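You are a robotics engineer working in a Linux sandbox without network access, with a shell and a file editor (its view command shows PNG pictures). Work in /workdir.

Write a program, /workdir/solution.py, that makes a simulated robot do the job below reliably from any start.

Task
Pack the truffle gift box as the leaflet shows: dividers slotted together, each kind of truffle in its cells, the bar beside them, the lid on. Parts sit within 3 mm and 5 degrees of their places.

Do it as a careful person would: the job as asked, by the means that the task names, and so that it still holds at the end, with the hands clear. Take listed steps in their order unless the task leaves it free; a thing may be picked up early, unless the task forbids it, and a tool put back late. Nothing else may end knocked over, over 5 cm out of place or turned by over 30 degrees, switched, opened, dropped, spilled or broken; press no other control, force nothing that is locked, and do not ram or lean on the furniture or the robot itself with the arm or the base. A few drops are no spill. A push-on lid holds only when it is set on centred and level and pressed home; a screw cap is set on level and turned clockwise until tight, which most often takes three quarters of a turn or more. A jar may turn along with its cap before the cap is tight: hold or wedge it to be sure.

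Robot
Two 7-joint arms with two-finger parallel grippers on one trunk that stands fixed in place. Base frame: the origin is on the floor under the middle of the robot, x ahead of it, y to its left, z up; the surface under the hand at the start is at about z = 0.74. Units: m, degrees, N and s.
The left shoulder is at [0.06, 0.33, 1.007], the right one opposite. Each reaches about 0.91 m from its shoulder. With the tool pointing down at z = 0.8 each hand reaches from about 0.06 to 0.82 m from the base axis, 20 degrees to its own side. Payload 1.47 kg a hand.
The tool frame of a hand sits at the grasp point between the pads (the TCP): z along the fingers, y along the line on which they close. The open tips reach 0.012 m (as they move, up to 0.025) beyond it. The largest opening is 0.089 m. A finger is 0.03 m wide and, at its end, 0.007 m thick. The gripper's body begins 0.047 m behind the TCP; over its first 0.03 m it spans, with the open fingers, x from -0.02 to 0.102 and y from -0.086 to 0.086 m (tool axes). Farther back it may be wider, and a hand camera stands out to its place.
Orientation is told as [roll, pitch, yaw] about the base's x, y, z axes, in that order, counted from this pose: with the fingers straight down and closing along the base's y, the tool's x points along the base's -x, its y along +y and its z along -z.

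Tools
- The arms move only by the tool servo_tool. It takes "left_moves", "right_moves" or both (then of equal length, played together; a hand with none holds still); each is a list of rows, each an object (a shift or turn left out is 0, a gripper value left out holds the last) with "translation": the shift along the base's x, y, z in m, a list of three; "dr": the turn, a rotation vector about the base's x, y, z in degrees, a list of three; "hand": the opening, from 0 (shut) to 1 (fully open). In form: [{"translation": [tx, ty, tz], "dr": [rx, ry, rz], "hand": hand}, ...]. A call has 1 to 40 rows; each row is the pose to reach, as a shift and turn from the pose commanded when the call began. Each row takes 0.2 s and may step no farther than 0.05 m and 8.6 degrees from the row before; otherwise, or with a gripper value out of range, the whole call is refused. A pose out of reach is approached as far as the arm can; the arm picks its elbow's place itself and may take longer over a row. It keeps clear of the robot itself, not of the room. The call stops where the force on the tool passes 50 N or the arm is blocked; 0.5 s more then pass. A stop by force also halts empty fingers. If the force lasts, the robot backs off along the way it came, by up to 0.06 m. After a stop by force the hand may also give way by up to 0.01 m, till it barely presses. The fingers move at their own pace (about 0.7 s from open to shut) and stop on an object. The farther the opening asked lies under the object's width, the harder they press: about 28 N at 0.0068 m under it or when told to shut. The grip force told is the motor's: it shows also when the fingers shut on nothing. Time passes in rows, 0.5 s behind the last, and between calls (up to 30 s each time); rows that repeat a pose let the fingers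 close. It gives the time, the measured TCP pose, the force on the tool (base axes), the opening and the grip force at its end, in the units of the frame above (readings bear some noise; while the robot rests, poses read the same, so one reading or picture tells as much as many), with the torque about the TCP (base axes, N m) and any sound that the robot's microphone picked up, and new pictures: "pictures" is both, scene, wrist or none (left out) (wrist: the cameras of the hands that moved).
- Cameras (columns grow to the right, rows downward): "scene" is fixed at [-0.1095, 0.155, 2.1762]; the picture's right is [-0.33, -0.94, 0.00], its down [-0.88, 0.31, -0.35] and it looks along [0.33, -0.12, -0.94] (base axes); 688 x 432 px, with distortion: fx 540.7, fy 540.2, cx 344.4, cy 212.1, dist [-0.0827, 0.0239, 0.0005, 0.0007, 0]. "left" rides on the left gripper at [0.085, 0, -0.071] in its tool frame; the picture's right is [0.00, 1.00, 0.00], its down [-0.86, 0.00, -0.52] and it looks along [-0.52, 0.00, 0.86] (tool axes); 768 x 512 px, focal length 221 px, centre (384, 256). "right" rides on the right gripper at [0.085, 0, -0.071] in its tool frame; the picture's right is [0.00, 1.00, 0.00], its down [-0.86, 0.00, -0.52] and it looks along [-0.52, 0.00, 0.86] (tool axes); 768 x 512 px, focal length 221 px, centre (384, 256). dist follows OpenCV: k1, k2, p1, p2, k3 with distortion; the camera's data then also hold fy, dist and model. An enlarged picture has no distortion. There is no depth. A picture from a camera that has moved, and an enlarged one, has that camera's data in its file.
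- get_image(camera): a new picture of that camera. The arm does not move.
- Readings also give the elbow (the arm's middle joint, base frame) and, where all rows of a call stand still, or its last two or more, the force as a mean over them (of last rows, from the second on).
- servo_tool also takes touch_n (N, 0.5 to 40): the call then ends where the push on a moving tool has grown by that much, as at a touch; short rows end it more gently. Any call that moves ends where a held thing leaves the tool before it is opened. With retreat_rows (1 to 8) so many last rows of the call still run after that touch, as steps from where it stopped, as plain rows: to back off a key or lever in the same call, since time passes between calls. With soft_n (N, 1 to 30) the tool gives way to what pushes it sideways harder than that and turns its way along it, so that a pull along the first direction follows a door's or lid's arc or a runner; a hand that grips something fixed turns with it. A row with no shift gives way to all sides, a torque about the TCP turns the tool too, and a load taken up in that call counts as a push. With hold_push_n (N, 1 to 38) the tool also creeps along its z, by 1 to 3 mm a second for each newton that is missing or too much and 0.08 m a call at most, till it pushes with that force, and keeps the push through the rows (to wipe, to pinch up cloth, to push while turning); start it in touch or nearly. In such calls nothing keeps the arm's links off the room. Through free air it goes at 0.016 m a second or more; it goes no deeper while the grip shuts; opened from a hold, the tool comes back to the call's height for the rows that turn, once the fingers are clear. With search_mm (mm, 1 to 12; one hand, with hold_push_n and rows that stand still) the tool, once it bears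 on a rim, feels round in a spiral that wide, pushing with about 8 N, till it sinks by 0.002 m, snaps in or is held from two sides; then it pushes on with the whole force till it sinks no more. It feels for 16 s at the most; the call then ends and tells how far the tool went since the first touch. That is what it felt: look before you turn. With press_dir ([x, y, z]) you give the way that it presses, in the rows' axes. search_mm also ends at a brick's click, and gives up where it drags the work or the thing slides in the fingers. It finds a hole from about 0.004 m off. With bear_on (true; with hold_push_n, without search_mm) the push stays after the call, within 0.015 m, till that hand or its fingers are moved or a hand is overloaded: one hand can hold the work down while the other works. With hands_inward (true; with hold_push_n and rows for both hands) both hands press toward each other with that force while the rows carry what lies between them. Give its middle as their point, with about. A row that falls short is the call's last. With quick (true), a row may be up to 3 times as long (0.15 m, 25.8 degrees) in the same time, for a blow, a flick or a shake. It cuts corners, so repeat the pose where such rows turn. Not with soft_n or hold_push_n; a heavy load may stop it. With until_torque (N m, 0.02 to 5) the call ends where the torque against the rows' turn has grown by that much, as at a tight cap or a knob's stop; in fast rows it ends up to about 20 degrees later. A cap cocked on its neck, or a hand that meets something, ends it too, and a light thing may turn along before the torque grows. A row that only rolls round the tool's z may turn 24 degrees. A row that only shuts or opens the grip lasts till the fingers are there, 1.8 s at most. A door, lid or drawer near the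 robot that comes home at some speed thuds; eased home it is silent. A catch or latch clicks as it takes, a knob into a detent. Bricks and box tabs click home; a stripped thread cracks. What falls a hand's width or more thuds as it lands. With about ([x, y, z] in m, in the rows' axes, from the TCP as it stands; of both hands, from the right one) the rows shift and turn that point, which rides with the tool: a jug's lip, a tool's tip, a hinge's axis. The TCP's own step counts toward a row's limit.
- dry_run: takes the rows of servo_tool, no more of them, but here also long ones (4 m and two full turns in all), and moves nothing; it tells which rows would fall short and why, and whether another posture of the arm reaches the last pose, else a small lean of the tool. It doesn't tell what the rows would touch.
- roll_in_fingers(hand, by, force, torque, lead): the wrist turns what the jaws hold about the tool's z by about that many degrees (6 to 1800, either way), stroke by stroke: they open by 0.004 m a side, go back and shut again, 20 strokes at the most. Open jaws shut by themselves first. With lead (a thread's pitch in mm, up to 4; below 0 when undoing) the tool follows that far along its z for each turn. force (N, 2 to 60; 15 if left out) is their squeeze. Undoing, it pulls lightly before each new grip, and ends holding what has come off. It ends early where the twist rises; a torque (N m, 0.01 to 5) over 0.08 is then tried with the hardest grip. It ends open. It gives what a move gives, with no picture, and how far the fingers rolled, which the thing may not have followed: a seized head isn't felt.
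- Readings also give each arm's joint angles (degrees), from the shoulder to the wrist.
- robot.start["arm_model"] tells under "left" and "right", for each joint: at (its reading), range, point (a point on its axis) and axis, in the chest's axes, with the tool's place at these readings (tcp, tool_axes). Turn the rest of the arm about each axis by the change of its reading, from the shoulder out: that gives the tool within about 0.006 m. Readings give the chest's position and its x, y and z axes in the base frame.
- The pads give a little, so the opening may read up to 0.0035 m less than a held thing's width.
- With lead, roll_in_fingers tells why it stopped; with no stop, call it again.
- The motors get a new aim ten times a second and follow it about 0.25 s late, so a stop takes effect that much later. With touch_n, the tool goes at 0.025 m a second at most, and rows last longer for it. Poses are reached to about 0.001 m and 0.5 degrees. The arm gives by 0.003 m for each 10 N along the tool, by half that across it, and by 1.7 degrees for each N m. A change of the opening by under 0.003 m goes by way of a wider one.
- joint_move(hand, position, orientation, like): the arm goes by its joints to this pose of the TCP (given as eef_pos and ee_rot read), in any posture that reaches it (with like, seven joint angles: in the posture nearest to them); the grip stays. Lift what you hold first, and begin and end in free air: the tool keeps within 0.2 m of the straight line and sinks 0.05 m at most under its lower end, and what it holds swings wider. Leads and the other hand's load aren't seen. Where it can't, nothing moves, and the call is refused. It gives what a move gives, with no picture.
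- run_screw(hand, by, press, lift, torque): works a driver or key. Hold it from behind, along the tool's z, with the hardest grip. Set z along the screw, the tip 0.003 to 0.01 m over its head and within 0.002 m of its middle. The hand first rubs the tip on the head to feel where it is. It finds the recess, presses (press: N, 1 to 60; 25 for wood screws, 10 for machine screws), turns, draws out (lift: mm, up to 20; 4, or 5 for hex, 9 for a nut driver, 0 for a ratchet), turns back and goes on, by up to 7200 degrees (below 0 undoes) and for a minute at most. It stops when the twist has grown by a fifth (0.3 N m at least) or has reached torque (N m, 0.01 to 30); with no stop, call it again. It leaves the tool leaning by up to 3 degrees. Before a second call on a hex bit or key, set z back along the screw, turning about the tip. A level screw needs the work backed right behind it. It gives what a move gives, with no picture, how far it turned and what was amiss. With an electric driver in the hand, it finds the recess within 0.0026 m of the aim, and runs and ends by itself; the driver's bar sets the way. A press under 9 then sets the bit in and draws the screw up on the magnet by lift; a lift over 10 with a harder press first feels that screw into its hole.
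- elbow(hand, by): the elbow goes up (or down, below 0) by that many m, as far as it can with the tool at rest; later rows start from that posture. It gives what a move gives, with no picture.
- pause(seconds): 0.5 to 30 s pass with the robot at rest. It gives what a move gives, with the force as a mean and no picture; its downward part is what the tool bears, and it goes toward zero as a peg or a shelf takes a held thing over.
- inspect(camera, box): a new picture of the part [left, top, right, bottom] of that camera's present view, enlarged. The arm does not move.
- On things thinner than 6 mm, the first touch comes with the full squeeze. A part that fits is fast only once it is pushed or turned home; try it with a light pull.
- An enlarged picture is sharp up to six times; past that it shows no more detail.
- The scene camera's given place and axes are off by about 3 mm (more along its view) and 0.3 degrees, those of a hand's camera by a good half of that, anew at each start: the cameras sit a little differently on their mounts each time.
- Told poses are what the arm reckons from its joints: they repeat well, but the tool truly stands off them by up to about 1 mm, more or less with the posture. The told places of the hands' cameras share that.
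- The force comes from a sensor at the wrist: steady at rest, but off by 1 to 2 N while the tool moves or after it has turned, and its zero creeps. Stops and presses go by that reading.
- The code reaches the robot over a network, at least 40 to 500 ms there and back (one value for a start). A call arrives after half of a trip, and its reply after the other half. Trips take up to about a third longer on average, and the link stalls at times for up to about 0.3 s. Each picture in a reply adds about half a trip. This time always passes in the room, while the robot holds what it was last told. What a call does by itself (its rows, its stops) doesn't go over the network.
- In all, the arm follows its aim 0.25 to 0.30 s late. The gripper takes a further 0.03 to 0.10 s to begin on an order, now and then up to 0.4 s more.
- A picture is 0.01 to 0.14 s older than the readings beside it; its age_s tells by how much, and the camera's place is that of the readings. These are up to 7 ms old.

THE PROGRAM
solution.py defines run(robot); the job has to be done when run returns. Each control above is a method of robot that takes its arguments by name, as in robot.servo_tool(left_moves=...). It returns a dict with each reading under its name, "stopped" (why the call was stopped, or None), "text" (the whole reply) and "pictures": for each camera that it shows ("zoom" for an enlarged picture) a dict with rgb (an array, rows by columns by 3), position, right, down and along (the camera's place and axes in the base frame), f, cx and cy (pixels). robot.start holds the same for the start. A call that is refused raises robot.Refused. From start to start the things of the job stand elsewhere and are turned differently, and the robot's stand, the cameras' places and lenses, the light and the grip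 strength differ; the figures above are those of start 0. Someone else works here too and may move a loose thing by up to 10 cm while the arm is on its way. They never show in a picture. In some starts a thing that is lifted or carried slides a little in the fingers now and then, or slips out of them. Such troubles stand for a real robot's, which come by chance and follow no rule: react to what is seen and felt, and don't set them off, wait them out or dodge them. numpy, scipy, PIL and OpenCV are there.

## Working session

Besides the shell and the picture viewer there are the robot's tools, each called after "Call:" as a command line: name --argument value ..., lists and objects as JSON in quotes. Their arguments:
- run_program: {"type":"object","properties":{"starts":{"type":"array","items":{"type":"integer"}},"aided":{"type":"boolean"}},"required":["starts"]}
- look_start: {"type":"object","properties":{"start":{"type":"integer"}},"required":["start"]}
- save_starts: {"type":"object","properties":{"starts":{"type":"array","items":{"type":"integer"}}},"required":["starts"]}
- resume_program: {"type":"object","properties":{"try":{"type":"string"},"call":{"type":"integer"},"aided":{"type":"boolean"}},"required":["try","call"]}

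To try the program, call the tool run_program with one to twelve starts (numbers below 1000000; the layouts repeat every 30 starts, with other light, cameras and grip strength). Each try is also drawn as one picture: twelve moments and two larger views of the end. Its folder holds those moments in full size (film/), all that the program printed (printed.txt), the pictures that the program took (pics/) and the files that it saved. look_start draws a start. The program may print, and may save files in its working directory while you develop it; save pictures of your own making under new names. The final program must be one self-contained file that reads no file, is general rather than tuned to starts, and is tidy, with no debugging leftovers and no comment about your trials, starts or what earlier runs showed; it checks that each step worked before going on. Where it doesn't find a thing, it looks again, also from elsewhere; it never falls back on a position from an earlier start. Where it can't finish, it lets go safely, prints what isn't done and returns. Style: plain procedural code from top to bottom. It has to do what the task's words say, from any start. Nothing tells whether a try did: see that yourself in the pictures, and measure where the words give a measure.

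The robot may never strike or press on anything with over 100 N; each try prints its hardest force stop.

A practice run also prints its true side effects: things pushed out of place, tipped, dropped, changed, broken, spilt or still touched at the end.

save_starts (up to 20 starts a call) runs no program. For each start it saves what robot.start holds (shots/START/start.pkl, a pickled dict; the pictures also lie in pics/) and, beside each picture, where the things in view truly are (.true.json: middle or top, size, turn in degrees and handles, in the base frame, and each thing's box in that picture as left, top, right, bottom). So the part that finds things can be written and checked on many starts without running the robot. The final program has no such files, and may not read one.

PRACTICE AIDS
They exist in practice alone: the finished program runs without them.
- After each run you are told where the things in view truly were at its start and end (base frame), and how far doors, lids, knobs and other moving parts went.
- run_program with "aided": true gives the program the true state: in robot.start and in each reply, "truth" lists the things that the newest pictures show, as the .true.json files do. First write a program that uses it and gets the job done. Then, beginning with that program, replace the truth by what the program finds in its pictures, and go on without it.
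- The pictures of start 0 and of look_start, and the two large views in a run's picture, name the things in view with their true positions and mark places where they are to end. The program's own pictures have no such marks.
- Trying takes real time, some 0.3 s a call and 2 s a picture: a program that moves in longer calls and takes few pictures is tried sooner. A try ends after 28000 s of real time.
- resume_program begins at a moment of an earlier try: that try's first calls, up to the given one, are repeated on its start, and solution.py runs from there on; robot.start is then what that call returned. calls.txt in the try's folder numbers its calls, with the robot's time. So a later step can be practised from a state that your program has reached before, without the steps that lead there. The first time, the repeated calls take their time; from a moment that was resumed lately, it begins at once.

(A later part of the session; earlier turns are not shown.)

```bash
cd /workdir && ls && ls parts drv tools && cat build.sh && wc -l parts/*.py && cat parts/10_base.py parts/15_parts.py parts/20_motion.py
```

```text
__pycache__
build.sh
drv
parts
pics
runs
shots
solution.py
start0
tools
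view
drv:
dev.py
e1.py
e2.py
e3.py
e4.py
e5.py
e6.py

parts:
10_base.py
15_parts.py
20_motion.py
25_routes.py
30_vision.py
32_edges.py
34_truffles.py
40_looking.py
45_handling.py
50_job.py
52_dividers.py
54_truffles.py
56_bar_lid.py

tools:
ba_box.py
ba_gen.py
base.py
dev.py
fit0.py
grip_geo.py
leaf30.py
lying.py
montage.py
pic.py
see.py
t_fit.py
t_search.py
t_truf.py
t_truf2.py
tints.py
tints2.py
#!/bin/bash
# usage: build.sh [driver ...]
cd /workdir; cat parts/*.py > solution.py
for d in "$@"; do cat drv/$d.py >> solution.py; done
python3 -m py_compile solution.py && wc -l solution.py
   79 parts/10_base.py
  114 parts/15_parts.py
  132 parts/20_motion.py
   78 parts/25_routes.py
  142 parts/30_vision.py
  103 parts/32_edges.py
   87 parts/34_truffles.py
  103 parts/40_looking.py
  133 parts/45_handling.py
   43 parts/50_job.py
   51 parts/52_dividers.py
  209 parts/54_truffles.py
   51 parts/56_bar_lid.py
 1325 total
import itertools
from types import SimpleNamespace

import cv2
import numpy as np
from scipy.spatial.transform import Rotation

inv = np.linalg.inv
norm = np.linalg.norm
state = SimpleNamespace()


class Stuck(Exception):
    """The job cannot go on."""


class Dropped(Exception):
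    """A held thing has left the fingers."""


# ---------------------------------------------------------------- poses

DOWN = np.diag([-1.0, 1.0, -1.0])
UP = np.array([0.0, 0.0, 1.0])


def pose(axes=np.eye(3), place=(0, 0, 0)):
    result = np.eye(4)
    result[:3, :3] = axes
    result[:3, 3] = place
    return result


def shift(x=0.0, y=0.0, z=0.0):
    return pose(place=(x, y, z))


def turn(axis, degrees):
    return pose(Rotation.from_euler(axis, degrees, degrees=True).as_matrix())


def twist(step):
    return pose(Rotation.from_rotvec(step[3:]).as_matrix(), step[:3])


def apply(frame, points):
    return np.asarray(points) @ frame[:3, :3].T + frame[:3, 3]


def unit(vector):
    return vector / (norm(vector, axis=-1, keepdims=True) + 1e-12)


def wrap(degrees, period=360):
    return (degrees + period / 2) % period - period / 2


def heading(vector):
    return np.degrees(np.arctan2(vector[1], vector[0]))


def tilt_of(axis):
    return np.degrees(np.arccos(np.clip(axis[..., 2], -1, 1)))


def lean_to(axis):
    """The shortest turn that takes the vertical to this axis, as a rotation vector."""
    return unit(np.cross(UP, axis)) * np.radians(tilt_of(axis))[..., None]


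def difference(a, b):
    """Distance in metres and angle in degrees between two poses."""
    angle = Rotation.from_matrix(a[:3, :3].T @ b[:3, :3]).magnitude()
    return norm(a[:3, 3] - b[:3, 3]), np.degrees(angle)


def tool_at(place, yaw, pitch=0.0):
    """A tool pose with the fingers down; a positive pitch raises the camera's side."""
    return shift(*place) @ turn('z', yaw) @ turn('y', pitch) @ pose(DOWN)


# ---------------------------------------------------------------- the parts

TABLE = 0.74
NEUTRAL, PURPLE, GOLD, ORANGE, CUP, COCOA, COCONUT, PISTACHIO, RASPBERRY, HIDDEN = range(10)
KINDS = {COCOA: 'cocoa', COCONUT: 'coconut', PISTACHIO: 'pistachio', RASPBERRY: 'raspberry'}

# Each colour as log(red/green), log(blue/green) and log brightness against white, then their spreads.
COLOURS = np.array([[0.00, 0.00, -0.30, 0.030, 0.030, 0.70],
                    [0.37, 0.28, -0.90, 0.090, 0.070, 0.50],
                    [0.19, -0.40, -0.70, 0.070, 0.090, 0.50],
                    [0.55, -0.66, -0.55, 0.090, 0.170, 0.50],
                    [0.19, -0.07, -1.50, 0.065, 0.050, 0.35],
                    [0.33, -0.16, -1.10, 0.040, 0.045, 0.35],
                    [0.03, -0.05, -0.05, 0.020, 0.022, 0.30],
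                    [-0.14, -0.60, -0.70, 0.060, 0.130, 0.45],
                    [0.68, 0.22, -0.65, 0.090, 0.070, 0.45]], np.float32)

# The box's frame lies on the table under its middle, with x toward the orange strip.
FLOOR = 0.005
WALL_TOP = 0.027
DIVIDER_HEIGHT = 0.020
SHORT_PLACES = [-0.0665, -0.0175, 0.0315, 0.0805]
LONG_PLACES = [0.0245, -0.0245]
LONG_MIDDLE = -0.0125
BAR_PLACE = 0.1025
COLUMNS = [-0.091, -0.042, 0.007, 0.056]
ROWS = [0.049, 0.0, -0.049]
PATTERN = [[COCOA, COCONUT, PISTACHIO, RASPBERRY],
           [RASPBERRY, COCOA, COCONUT, PISTACHIO],
           [PISTACHIO, RASPBERRY, COCOA, COCONUT]]

# A truffle's frame lies in the middle of its ball, with z from the cup to the top.
BALL = 0.016
CUP_RIM = (0.0167, -0.0035)
CUP_FOOT = (0.013, -0.017)


def block(x, y, z, colour):
    """A cuboid; x and y are ranges in millimetres, or half widths about zero."""
    ranges = [r if isinstance(r, tuple) else (-r, r) for r in (x, y, z)]
    return [end / 1000 for r in ranges for end in sorted(r)] + [colour]


def ring(inner, outer, z, colour, corners=True):
    """Four cuboids round a rectangle."""
    span = outer if corners else inner
    return ([block(span[0], (s * inner[1], s * outer[1]), z, colour) for s in (-1, 1)]
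            + [block((s * inner[0], s * outer[0]), span[1], z, colour) for s in (-1, 1)])


BOX = ([block(122.75, 80.9, (0.5, 5), PURPLE), block((93, 112), 60, (4, 5.2), ORANGE)]
       + ring((114, 72), (117, 75), (5, 25.4), GOLD, corners=False)
       + ring((114, 72), (115.2, 73.2), (25.4, 27), GOLD, corners=False)
       + [block((1000 * x - 7, 1000 * x + 7), (66 * s, 72 * s), (5, 24), HIDDEN)
          for x in SHORT_PLACES for s in (-1, 1)])
LID = (ring((118.2, 76.25), (121.2, 79.25), (0, 37), PURPLE)
       + ring((105.9, 65.9), (121.2, 79.25), (37, 38.5), PURPLE)
       + [block(6, 79.6, (38.3, 38.8), GOLD), block(18, 18, (38.5, 57), HIDDEN)]
       + [block(7, (79 * s, 80 * s), (0, 38), HIDDEN) for s in (-1, 1)])
SHORT = [block(71, 1.5, (0, 20), GOLD)]
LONG = [block(100.5, 1.5, (0, 20), GOLD)]
BAR = [block(60, 9.5, (0, 27), ORANGE)]
RACK_PLATE = [block(60, 95, (0, 5), GOLD)]
RACK_PITCH = 0.033
LEAFLET = [block((0, 150), 212, (0, 303), HIDDEN)]
LEAFLET_LEAN = 30
WALL = [block((215, 400), 1500, (0, 1000), HIDDEN)]
TRUFFLE = [block(16.5, 16.5, (-17, 15), HIDDEN)]


def thing(name, frame, blocks, **more):
    return SimpleNamespace(identity=object(), name=name, frame=frame, blocks=list(blocks), **more)


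def corners_of(blocks):
    return np.array([corner for b in blocks for corner in itertools.product(b[0:2], b[2:4], b[4:6])])


def moved_blocks(frame, blocks):
    """The cuboids of a part that sits squarely at this frame in another."""
    result = []
    for b in blocks:
        corners = apply(frame, corners_of([b]))
        middle, half = corners.mean(0), np.round(abs(frame[:3, :3])) @ np.subtract(b[1:6:2], b[0:6:2]) / 2
        result.append(list(np.column_stack([middle - half, middle + half]).ravel()) + [b[6]])
    return result


def rack_slot(index):
    return shift(0, (index - 2.5) * RACK_PITCH, FLOOR)


def rack_blocks(indices):
    return RACK_PLATE + [b for i in indices for b in moved_blocks(rack_slot(i), SHORT if i < 4 else LONG)]


def tip_depth(opening):
    """How far the finger tips reach beyond the tool's point."""
    return 0.0249 - 2.5 * (opening - 0.017) ** 2


def gripper_blocks(opening):
    tip, half = 1000 * tip_depth(opening), 500 * opening
    blocks = [block((-24, 30), 52, (-100, -47), HIDDEN), block(45, 50, (-280, -100), HIDDEN),
              block((-56, -30), 18, (-121, -79), HIDDEN), block((71, 108), 17, (-98, -62), HIDDEN),
              block((30, 80), 8, (-125, -85), HIDDEN)]
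    for s in (-1, 1):
        blocks += [block(16, (s * half, s * (half + 6.6)), (tip - 9, tip), HIDDEN),
                   block(16, (s * half, s * (half + 13.5)), (tip - 42, tip - 9), HIDDEN),
                   block(14, (s * half, s * (half + 28)), (-47, tip - 42), HIDDEN),
                   block(8, (s * half, s * (53 + 0.76 * half)), (-62, tip - 58), HIDDEN)]
    return blocks


# ---------------------------------------------------------------- moving the arms

HANDS = ('left', 'right')
OTHER = {'left': 'right', 'right': 'left'}
SHOULDER = {'left': np.array([0.06, 0.33, 1.007]), 'right': np.array([0.06, -0.33, 1.007])}
FULL_OPENING = 0.0888


def reading(hand, name):
    return np.array(state.reply[f'{hand}_{name}'])


def width(hand):
    return float(reading(hand, 'width'))


def tool(hand):
    axes = Rotation.from_euler('xyz', reading(hand, 'ee_rot'), degrees=True).as_matrix()
    return pose(axes @ DOWN, reading(hand, 'eef_pos'))


def gripper(hand):
    return thing('hand', tool(hand), gripper_blocks(width(hand)))


def bearing(hand, place):
    return heading(place - SHOULDER[hand])


def yaw_and_lean(frame):
    lean = lean_to(-frame[:3, 2])
    upright = Rotation.from_rotvec(-lean).as_matrix() @ frame[:3, :3] @ DOWN
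    return heading(upright[:, 0]), lean


def wrist_angle(hand, frame):
    """The tool's yaw counted from one stop of the last joint; the other stop is near 360."""
    return (yaw_and_lean(frame)[0] - bearing(hand, frame[:3, 3])) % 360


def within_reach(hand, frame):
    along = frame[:3, 2]
    arm = frame[:3, 3] - 0.247 * along - SHOULDER[hand]
    stretch = np.hypot(arm @ along, norm(np.cross(arm, along)) - 0.076)
    return 0.12 < stretch < 0.64 and frame[0, 3] > 0.22 and 25 < wrist_angle(hand, frame) < 335


def effort(hand, start, goal):
    """How much turning, in degrees, the way between two tool poses takes."""
    leaning = np.degrees(norm(yaw_and_lean(goal)[1] - yaw_and_lean(start)[1]))
    return abs(wrist_angle(hand, goal) - wrist_angle(hand, start)) + leaning


def path(hand, start, goal, step):
    """Poses along the straight line, turning the way that keeps the last joint off its stops."""
    lean0, lean1 = yaw_and_lean(start)[1], yaw_and_lean(goal)[1]
    wrist0, wrist1 = wrist_angle(hand, start), wrist_angle(hand, goal)
    swing = wrap(bearing(hand, goal[:3, 3]) - bearing(hand, start[:3, 3]))
    turning = np.hypot(wrist1 - wrist0 + swing, np.degrees(norm(lean1 - lean0)))
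    count = int(max(norm(goal[:3, 3] - start[:3, 3]) / step, turning / 7.5)) + 1
    poses = []
    for part in np.arange(1, count + 1) / count:
        axes = Rotation.from_rotvec(lean0 + part * (lean1 - lean0)).as_matrix()
        yaw = yaw_and_lean(start)[0] + part * (wrist1 - wrist0 + swing)
        poses.append(pose(axes, start[:3, 3] + part * (goal[:3, 3] - start[:3, 3])) @ tool_at((0, 0, 0), yaw))
    return poses


def rows_for(hand, poses):
    start, rows, last = state.aim[hand], [], np.zeros(3)
    for p in poses:
        turned = Rotation.from_matrix(p[:3, :3] @ start[:3, :3].T).as_rotvec(degrees=True)
        last = min(turned, turned - 360 * unit(turned), key=lambda option: norm(option - last))
        rows.append({'translation': (p[:3, 3] - start[:3, 3]).tolist(), 'dr': last.tolist()})
    return rows


def servo(hand, poses, opening=None, **options):
    """Plays the poses and keeps track of the commanded one; True if the last was reached."""
    rows, start, aim = rows_for(hand, poses), state.aim[hand][:3, 3], poses[-1].copy()
    if opening is not None:
        for row in rows:
            row['hand'] = float(np.clip(opening / FULL_OPENING, 0, 1))
    state.reply = state.robot.servo_tool(**{hand + '_moves': rows}, **options)
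    now = tool(hand)
    if state.reply['stopped']:
        line = unit(aim[:3, 3] - start)
        aim[:3, 3] = start + line * (line @ (now[:3, 3] - start))
    elif norm(aim[:3, 3] - start) > 0.1:
        aim[:3, 3] += 0.25 * (now[:3, 3] - aim[:3, 3])
    distance, angle = difference(now, aim)
    on_course = distance < 0.004 and angle < 2.5
    state.aim[hand] = aim if on_course else now
    held = state.held[hand]
    if held:
        held.frame = now @ held.grip
        if reading(hand, 'grip_force') < 1.5 or width(hand) < 0.001:
            state.held[hand] = None
            raise Dropped(held)
    return on_course and not state.reply['stopped']


def play(hand, poses, opening=None, **options):
    poses = poses + poses[-1:]
    return all(servo(hand, poses[first:first + 36], opening, **options) for first in range(0, len(poses), 36))


def move(hand, goal, step=0.015, **options):
    return play(hand, path(hand, state.aim[hand], goal, step), **options)


def set_fingers(hand, opening):
    servo(hand, [state.aim[hand]] * 2, opening)
    return width(hand)


def can_follow(hand, poses):
    rows = rows_for(hand, poses)[::-1][::1 + len(poses) // 30][::-1]
    return 'every row is in reach' in state.robot.dry_run(**{hand + '_moves': rows})['text']


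def take_posture(hand, goal):
    """Goes to a pose in free air with the elbow up, in the plane of the arm."""
    joint = wrist_angle(hand, goal) - 180
    swing = bearing(hand, goal[:3, 3])
    like = [-swing, -15, 0, 110, 0, 80, joint] if hand == 'left' else [swing, -15, 0, 110, 0, 80, -joint]
    angles = Rotation.from_matrix(goal[:3, :3] @ DOWN).as_euler('xyz', degrees=True)
    state.reply = state.robot.joint_move(hand=hand, position=goal[:3, 3].tolist(),
                                         orientation=angles.tolist(), like=[float(j) for j in like])
    state.aim[hand] = tool(hand)
```

```bash
cd /workdir && cat parts/25_routes.py parts/30_vision.py parts/32_edges.py
```

```text
# ---------------------------------------------------------------- keeping clear of things

def surface_points(blocks):
    points = []
    for b in blocks:
        sizes = np.subtract(b[1:6:2], b[0:6:2])
        counts = (sizes / max(0.006, 0.4 * sizes.min())).astype(int) + 2
        grid = np.indices(counts).reshape(3, -1).T / (counts - 1)
        points.append(b[0:6:2] + sizes * grid[(grid % 1 == 0).any(1)])
    return np.vstack(points)


def outline_of(hand, opening=None):
    """Points on the gripper, in the tool's frame."""
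    return surface_points(gripper_blocks(width(hand) if opening is None else opening))


def laden_outline(hand, opening):
    """Points on the gripper, at the wider of its present opening and this one, and on what it holds."""
    points, held = outline_of(hand, max(width(hand), opening or 0)), state.held[hand]
    return np.vstack([points, apply(held.grip, surface_points(held.blocks))]) if held else points


def obstacles(hand, but=()):
    things = [item for item in state.things if all(item is not other for other in (state.held[hand], *but))]
    return things + [gripper(OTHER[hand])]


def clearance(frame, outline, things, floor=TABLE):
    """The least gap, up to 0.05 m, between an outline at this pose and the things or the floor."""
    points = apply(frame, outline)
    gap = min(0.05, points[:, 2].min() - floor)
    for item in things:
        local, extent = apply(inv(item.frame), points), np.array(item.blocks)
        low, high = extent[:, 0:6:2], extent[:, 1:6:2]
        local = local[((local > low.min(0) - max(gap, 0)) & (local < high.max(0) + max(gap, 0))).all(1)]
        if len(local) and item.name == 'truffle':
            gap = min(gap, norm(local, axis=1).min() - CUP_RIM[0])
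        elif len(local):
            beyond = np.maximum(low - local[:, None], local[:, None] - high)
            extra = 0.03 if item.name == 'hand' else 0
            gap = min(gap, (norm(np.maximum(beyond, 0), axis=2) + np.minimum(beyond.max(2), 0)).min() - extra)
    return gap


def routes(hand, start, goal):
    """Ways between two tool poses: straight, then higher and farther back toward the robot."""
    yield path(hand, start, goal, 0.035)
    for back, lift in itertools.product((0, 0.06, 0.13, 0.2, 0.3), (0, 0.03, 0.07, 0.15, 0.25)):
        corners = [start.copy(), goal.copy()]
        for corner in corners:
            corner[0, 3] = min(corner[0, 3], max(0.28, start[0, 3] - back, goal[0, 3] - back))
            corner[2, 3] = max(start[2, 3], goal[2, 3]) + lift
        if all(within_reach(hand, corner) for corner in corners):
            stops = [start] + corners + [goal]
            yield [p for a, b in zip(stops, stops[1:]) for p in path(hand, a, b, 0.035)]


def travel(hand, goal, opening=None, then=()):
    """Goes to a pose by a clear way, high enough for things that were moved; False if there is none.

    The poses in `then` must be in reach from there.
    """
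    start, things = state.aim[hand], obstacles(hand)
    outline, opening = laden_outline(hand, opening), None if state.held[hand] else opening
    ends = [(end, clearance(end, outline, things, TABLE + 0.045)) for end in (start, goal)]
    refusals = 0
    for poses in routes(hand, start, goal):
        needed = [min(0.025, *[gap + 0.25 * norm(p[:3, 3] - end[:3, 3]) for end, gap in ends]) - 0.004 for p in poses]
        if all(clearance(p, outline, things, TABLE + 0.045) > need for p, need in zip(poses, needed)):
            if can_follow(hand, poses + list(then)):
                return play(hand, poses, opening)
            refusals += 1
            if refusals == 3:
                break
    return False


# ---------------------------------------------------------------- pictures

def make_view(hand, picture, hands):
    told = pose(np.column_stack([picture['right'], picture['down'], picture['along']]), picture['position'])
    return SimpleNamespace(hand=hand, rgb=np.asarray(picture['rgb'], np.float32), f=picture['f'], hands=hands,
                           centre=np.array([picture['cx'], picture['cy']]) - 0.5,
                           camera=told @ state.mount[hand], shares=None)


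def project(view, points):
    seen = apply(inv(view.camera), points)
    return seen[..., :2] / np.maximum(seen[..., 2:], 1e-3) * view.f + view.centre


def rays(view, pixels):
    flat = (pixels - view.centre) / view.f
    return np.concatenate([flat, np.ones_like(flat[..., :1])], -1) @ view.camera[:3, :3].T


def sample(image, pixels):
    """The image's values at these pixels, zero outside it."""
    flat = np.clip(pixels, -9, 9999).astype(np.float32).reshape(-1, 2)
    padded = np.resize(flat, (len(flat) // 1000 + 1, 1000, 2))
    values = cv2.remap(image, padded, None, cv2.INTER_LINEAR).reshape(-1, *image.shape[2:])
    return values[:len(flat)].reshape(*pixels.shape[:-1], *image.shape[2:])


def cast(things, origin, directions):
    """For each ray, the depth and the colour of the first cuboid that it meets."""
    depth = np.full(len(directions), np.inf)
    colour = np.full(len(directions), NEUTRAL)
    for item in things:
        start = apply(inv(item.frame), origin)
        along = (directions @ item.frame[:3, :3]).T
        rate = 1 / np.where(abs(along) < 1e-9, 1e-9, along)
        for b in item.blocks:
            low, high = (b[0:6:2] - start)[:, None] * rate, (b[1:6:2] - start)[:, None] * rate
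            near, far = np.minimum(low, high).max(0), np.maximum(low, high).min(0)
            first = (near > 0.01) & (near < far) & (near < depth)
            depth[first], colour[first] = near[first], b[6]
    return depth, colour


def open_pixels(view, covers=()):
    """A mask of the pixels that neither a hand nor one of these things takes up."""
    height, width = view.rgb.shape[:2]
    pixels = np.dstack(np.meshgrid(np.arange(2, width, 4), np.arange(2, height, 4))).astype(float)
    depth, _ = cast(view.hands + list(covers), view.camera[:3, 3], rays(view, pixels.reshape(-1, 2)))
    free = np.isinf(depth).reshape(pixels.shape[:2]).astype(np.float32)
    return cv2.resize(cv2.erode(free, np.ones((3, 3))), (width, height))


def tints(rgb):
    level = np.log(np.maximum(rgb, 0) + 8)
    return np.stack([level[..., 0] - level[..., 1], level[..., 2] - level[..., 1], level.mean(-1)], -1)


def white_of(views):
    """The tint of the bright, unclipped pixels: table, leaflet and wall."""
    rgb = np.vstack([view.rgb[::4, ::4].reshape(-1, 3) for view in views])
    every = tints(rgb)
    unclipped = every[rgb.max(1) < 250]
    bright = unclipped[unclipped[:, 2] > np.percentile(unclipped[:, 2], 60)]
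    return np.float32([*np.median(bright[:, :2], 0), np.percentile(every[:, 2], 80)])


def shares(view):
    """For each colour, a picture of how likely each pixel is to show it."""
    if view.shares is None:
        found = tints(cv2.GaussianBlur(view.rgb, (0, 0), 0.8)) - state.white[view.hand]
        likely = np.array([np.exp(-0.5 * (((found - c[:3]) / c[3:]) ** 2).sum(-1)) for c in COLOURS])
        view.shares = likely / (likely.sum(0) + 0.003)
    return view.shares


# ---------------------------------------------------------------- rough search on a plan of the table

PLAN_STEP = 0.003
PLAN = np.dstack(np.meshgrid(np.arange(0.15, 1.0, PLAN_STEP), np.arange(-0.65, 0.85, PLAN_STEP), indexing='ij'))


def marks(weight, height, blocks):
    """Areas of a thing that show one colour (or do not, with a weight below zero) at a height in mm."""
    return SimpleNamespace(weight=weight, height=height / 1000, blocks=blocks, colour=blocks[0][6])


def leaflet_marks(weight, up, across, half_width, colour):
    lean = np.radians(LEAFLET_LEAN)
    behind = up * np.sin(lean)
    return marks(weight, up * np.cos(lean),
                 [block((behind - 7, behind + 7), (y - half_width, y + half_width), 0, colour) for y in across])


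LEAFLET_MARKS = ([leaflet_marks(-1, up, (-153, -51, 51, 153), 28, NEUTRAL) for up in (129, 216)]
                 + [leaflet_marks(1, up, (-205, -102, 0, 102, 205), 5, NEUTRAL) for up in (129, 216)]
                 + [leaflet_marks(1, 46, (-175, -79), 3, PURPLE), leaflet_marks(0.5, 216, (153,), 25, PURPLE),
                    leaflet_marks(1, 46, (-192, -50, 90), 8, NEUTRAL)])
BOX_MARKS = [marks(-1, 10, [block(110, 68, 0, NEUTRAL)]), marks(1, 10, [block((94, 111), 58, 0, ORANGE)]),
             marks(1, 22, ring((113, 71), (117, 75), 0, GOLD)),
             marks(1, 10, ring((128, 86), (140, 98), 0, NEUTRAL))]
LID_MARKS = [marks(2, 36, ring((107, 67), (120, 78), 0, PURPLE)), marks(-1, 30, [block(90, 50, 0, PURPLE)]),
             marks(1, 39, [block(5, 75, 0, GOLD)]), marks(-1, 20, ring((132, 90), (145, 103), 0, PURPLE))]
BAR_MARKS = [marks(1, 22, [block(58, 8, 0, ORANGE)]), marks(-1, 15, ring((65, 16), (80, 30), 0, ORANGE))]


def rack_marks(indices):
    ends = [[b[0], b[1], b[2] - 0.002, b[3] + 0.002, 0, 0, GOLD] for b in rack_blocks(indices)[1:]]
    outside = [[s * 0.064, s * b[1], *b[2:]] for b in ends for s in (-1, 1)]
    return [marks(1, 10, [block(58, 92, 0, GOLD)]), marks(1, 15, outside or RACK_PLATE),
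            marks(-1, 10, [block(60, (100 * s, 115 * s), 0, GOLD) for s in (-1, 1)]
                  + [block((80 * s, 100 * s), (-90, 20), 0, GOLD) for s in (-1, 1)])]


def plan_of(views, masks, images, height):
    """The mean of the views' images over the plan's grid at one height; zero where none sees it."""
    points = np.dstack([PLAN, np.full(PLAN.shape[:2], TABLE + height)])
    total, count = 0, 1e-3
    for view, mask, image in zip(views, masks, images):
        both = sample(np.dstack([image * mask, mask]), project(view, points))
        total, count = total + both[..., 0], count + both[..., 1]
    return total / count


def search(views, pattern, yaws, covers=()):
    """The level pose on the table where the marks agree best with the views, and a score up to 1."""
    masks = [open_pixels(view, covers) for view in views]
    plans = [plan_of(views, masks, [2 * shares(view)[m.colour] - 1 for view in views], m.height) for m in pattern]
    reach = int(max(np.hypot(*np.abs(b[:4]).reshape(2, 2).max(1)) for m in pattern for b in m.blocks) / PLAN_STEP) + 1
    offsets = np.dstack(np.mgrid[-reach:reach + 1, -reach:reach + 1]) * PLAN_STEP
    best = (-np.inf, None)
    for yaw in yaws:
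        x, y = np.moveaxis(offsets @ turn('z', yaw)[:2, :2], -1, 0)
        total = 0
        for m, plan in zip(pattern, plans):
            kernel = sum((x >= min(b[:2])) & (x <= max(b[:2])) & (y >= b[2]) & (y <= b[3]) for b in m.blocks)
            total = total + m.weight * cv2.filter2D(plan, -1, kernel / kernel.sum(), borderType=cv2.BORDER_CONSTANT)
        score = total.max() / sum(abs(m.weight) for m in pattern)
        if score > best[0]:
            best = (score, shift(*PLAN[np.unravel_index(total.argmax(), total.shape)], TABLE) @ turn('z', yaw))
    return best


# ---------------------------------------------------------------- exact poses from edges

# How far a pose may be off: three shifts in mm and three turns in degrees.
SPREAD = np.array([0.001] * 3 + [np.radians(1)] * 3)
ON_TABLE = SPREAD * [10, 10, 0.4, 0.1, 0.1, 5]
WOBBLE = SPREAD * [0.4, 0.4, 0.4, 0.05, 0.05, 0.05]
ROUGH_MOUNT = SPREAD * [2.5, 2.5, 2.5, 0.3, 0.3, 0.3]


def edge_points(blocks):
    """Points along the edges of the cuboids, and the way each edge runs."""
    points, ways = [], []
    for b, axis in itertools.product(blocks, range(3)):
        ranges = [b[0:2], b[2:4], b[4:6]]
        low, high = ranges[axis]
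        if b[6] != HIDDEN and high - low > 0.0025:
            count = max(3, int((high - low) / 0.003))
            ranges[axis] = low + (high - low) * (np.arange(count) + 1) / (count + 1)
            points += itertools.product(*ranges)
            ways += [np.eye(3)[axis]] * 4 * count
    return np.array(points), np.array(ways)


def visible_edges(view, item, others, reach):
    """The edge points that should show between two colours, with a step across and along each in pixels."""
    points, ways = edge_points(item.blocks)
    pixels = project(view, apply(item.frame, points))
    along = unit(project(view, apply(item.frame, points + 1e-4 * ways)) - pixels)
    depth = apply(inv(view.camera) @ item.frame, points)[:, 2]
    inside = (depth > 0.03) & (pixels > 8).all(1) & (pixels < np.subtract(view.rgb.shape[1::-1], 8)).all(1)
    points, pixels, along, depth = points[inside], pixels[inside], along[inside], depth[inside]
    across = along @ [[0, 1], [-1, 0]] * np.maximum(1, reach / 8 * view.f / depth)[:, None]
    probes = pixels[:, None] + np.array([-2.7, -0.1, 0.1, 2.7])[:, None] * across[:, None]
    hit, colour = cast([item] + others + view.hands, view.camera[:3, 3], rays(view, probes.reshape(-1, 2)))
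    hit, colour = hit.reshape(-1, 4), colour.reshape(-1, 4)
    shows = ((abs(hit[:, 1:3].min(1) - depth) < 0.002) & (colour != HIDDEN).all(1) & (colour[:, 1] != colour[:, 2])
             & (colour[:, 0] == colour[:, 1]) & (colour[:, 2] == colour[:, 3]))
    contrast = COLOURS[colour[shows, 2], :2] - COLOURS[colour[shows, 1], :2]
    return points[shows], pixels[shows], across[shows], along[shows], depth[shows], contrast


def find_edges(view, item, others, reach):
    """Edge points of the thing, the planes through the camera in which they are seen, and how many were due."""
    points, pixels, across, along, depth, contrast = visible_edges(view, item, others, reach)
    if not len(points):
        return points, points, 0
    steps = np.arange(-22, 23) / 2
    line = pixels[:, None] + steps[:, None] * across[:, None]
    profile = np.mean([sample(view.rgb, line + k * along[:, None]) for k in range(-2, 3)], 0)
    window = [profile[:, 6 + k:len(steps) - 6 + k] for k in range(-6, 7)]
    before, after = np.mean(window[:3], 0), np.mean(window[-3:], 0)
    mismatch = norm((tints(after) - tints(before))[..., :2] - contrast[:, None], axis=2) / norm(contrast, axis=1)[:, None]
    change = unit(after - before)
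    strength = ((window[8] - window[4]) * change).sum(2) * np.clip(1.5 * (0.85 - mismatch), 0, 1)
    metres = steps[6:-6] * (norm(across, axis=1) * depth / view.f)[:, None]
    best = np.arange(len(points)), (strength * np.exp(-0.5 * (metres / reach) ** 2)).argmax(1)
    rise = np.array([((w - before) * change).sum(2)[best] for w in window[2:11]])
    fine = 2 - 0.5 * (rise[1:] + rise[:-1]).sum(0) / 2 / (norm(after - before, axis=2)[best] + 1e-6)
    good = (strength[best] > 3) & (abs(fine) < 1)
    seen = pixels + (steps[6:-6][best[1]] + fine)[:, None] * across
    planes = unit(np.cross(rays(view, seen), rays(view, seen + along))) @ view.camera[:3, :3]
    return points[good], planes[good], len(points)


def fit(views, item, spread=ON_TABLE, reach=0.008, mount_spread=0 * SPREAD):
    """Moves the thing, and a little the cameras, until its edges lie on those in the pictures.

    The first camera stays as told, so the pose is exact for the arm as it stood then.
    Returns the share of the edges that agree.
    """
    if spread is ON_TABLE:
        item.frame = shift(*item.frame[:2, 3], TABLE) @ turn('z', heading(item.frame[:3, 0]))
    others = [other for other in state.things if other is not item]
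    spreads = np.concatenate([spread, mount_spread, 0 * WOBBLE] + [WOBBLE] * (len(views) - 1)) + 1e-8
    if mount_spread.any():
        spreads[12:18] = WOBBLE
    total = np.zeros(len(spreads))
    while True:
        edges = [find_edges(view, item, others, reach) for view in views]
        for _ in range(5):
            normal, pull, agreeing = np.diag(spreads ** -2.0), total / spreads ** 2, 0
            for i, (view, (points, planes, _)) in enumerate(zip(views, edges)):
                relative = inv(view.camera) @ item.frame
                seen, facing = apply(relative, points), planes @ relative[:3, :3]
                error = (seen * planes).sum(1)
                slope = np.zeros((len(points), len(spreads)))
                slope[:, :6] = np.hstack([facing, np.cross(points, facing)])
                slope[:, 6:12] = slope[:, 12 + 6 * i:18 + 6 * i] = -np.hstack([planes, np.cross(seen, planes)])
                noise = np.hypot(0.0002, 0.7 * seen[:, 2] / view.f)
                weight = 1 / (1 + (error / np.maximum(reach / 3, 0.6 * noise)) ** 2) / noise ** 2 / (1 + len(points) / 60)
                normal, pull = normal + slope.T @ (weight[:, None] * slope), pull + slope.T @ (weight * error)
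                agreeing += (abs(error) < 0.0003 + noise).sum()
            step = -np.linalg.solve(normal, pull)
            total += step
            item.frame = item.frame @ twist(step[:6])
            for i, view in enumerate(views):
                view.camera = view.camera @ twist(step[6:12] + step[12 + 6 * i:18 + 6 * i])
        reach /= 2
        if reach < 0.0004:
            state.mount[views[0].hand] = state.mount[views[0].hand] @ twist(total[6:12])
            return agreeing / max(20, sum(due for _, _, due in edges))
```

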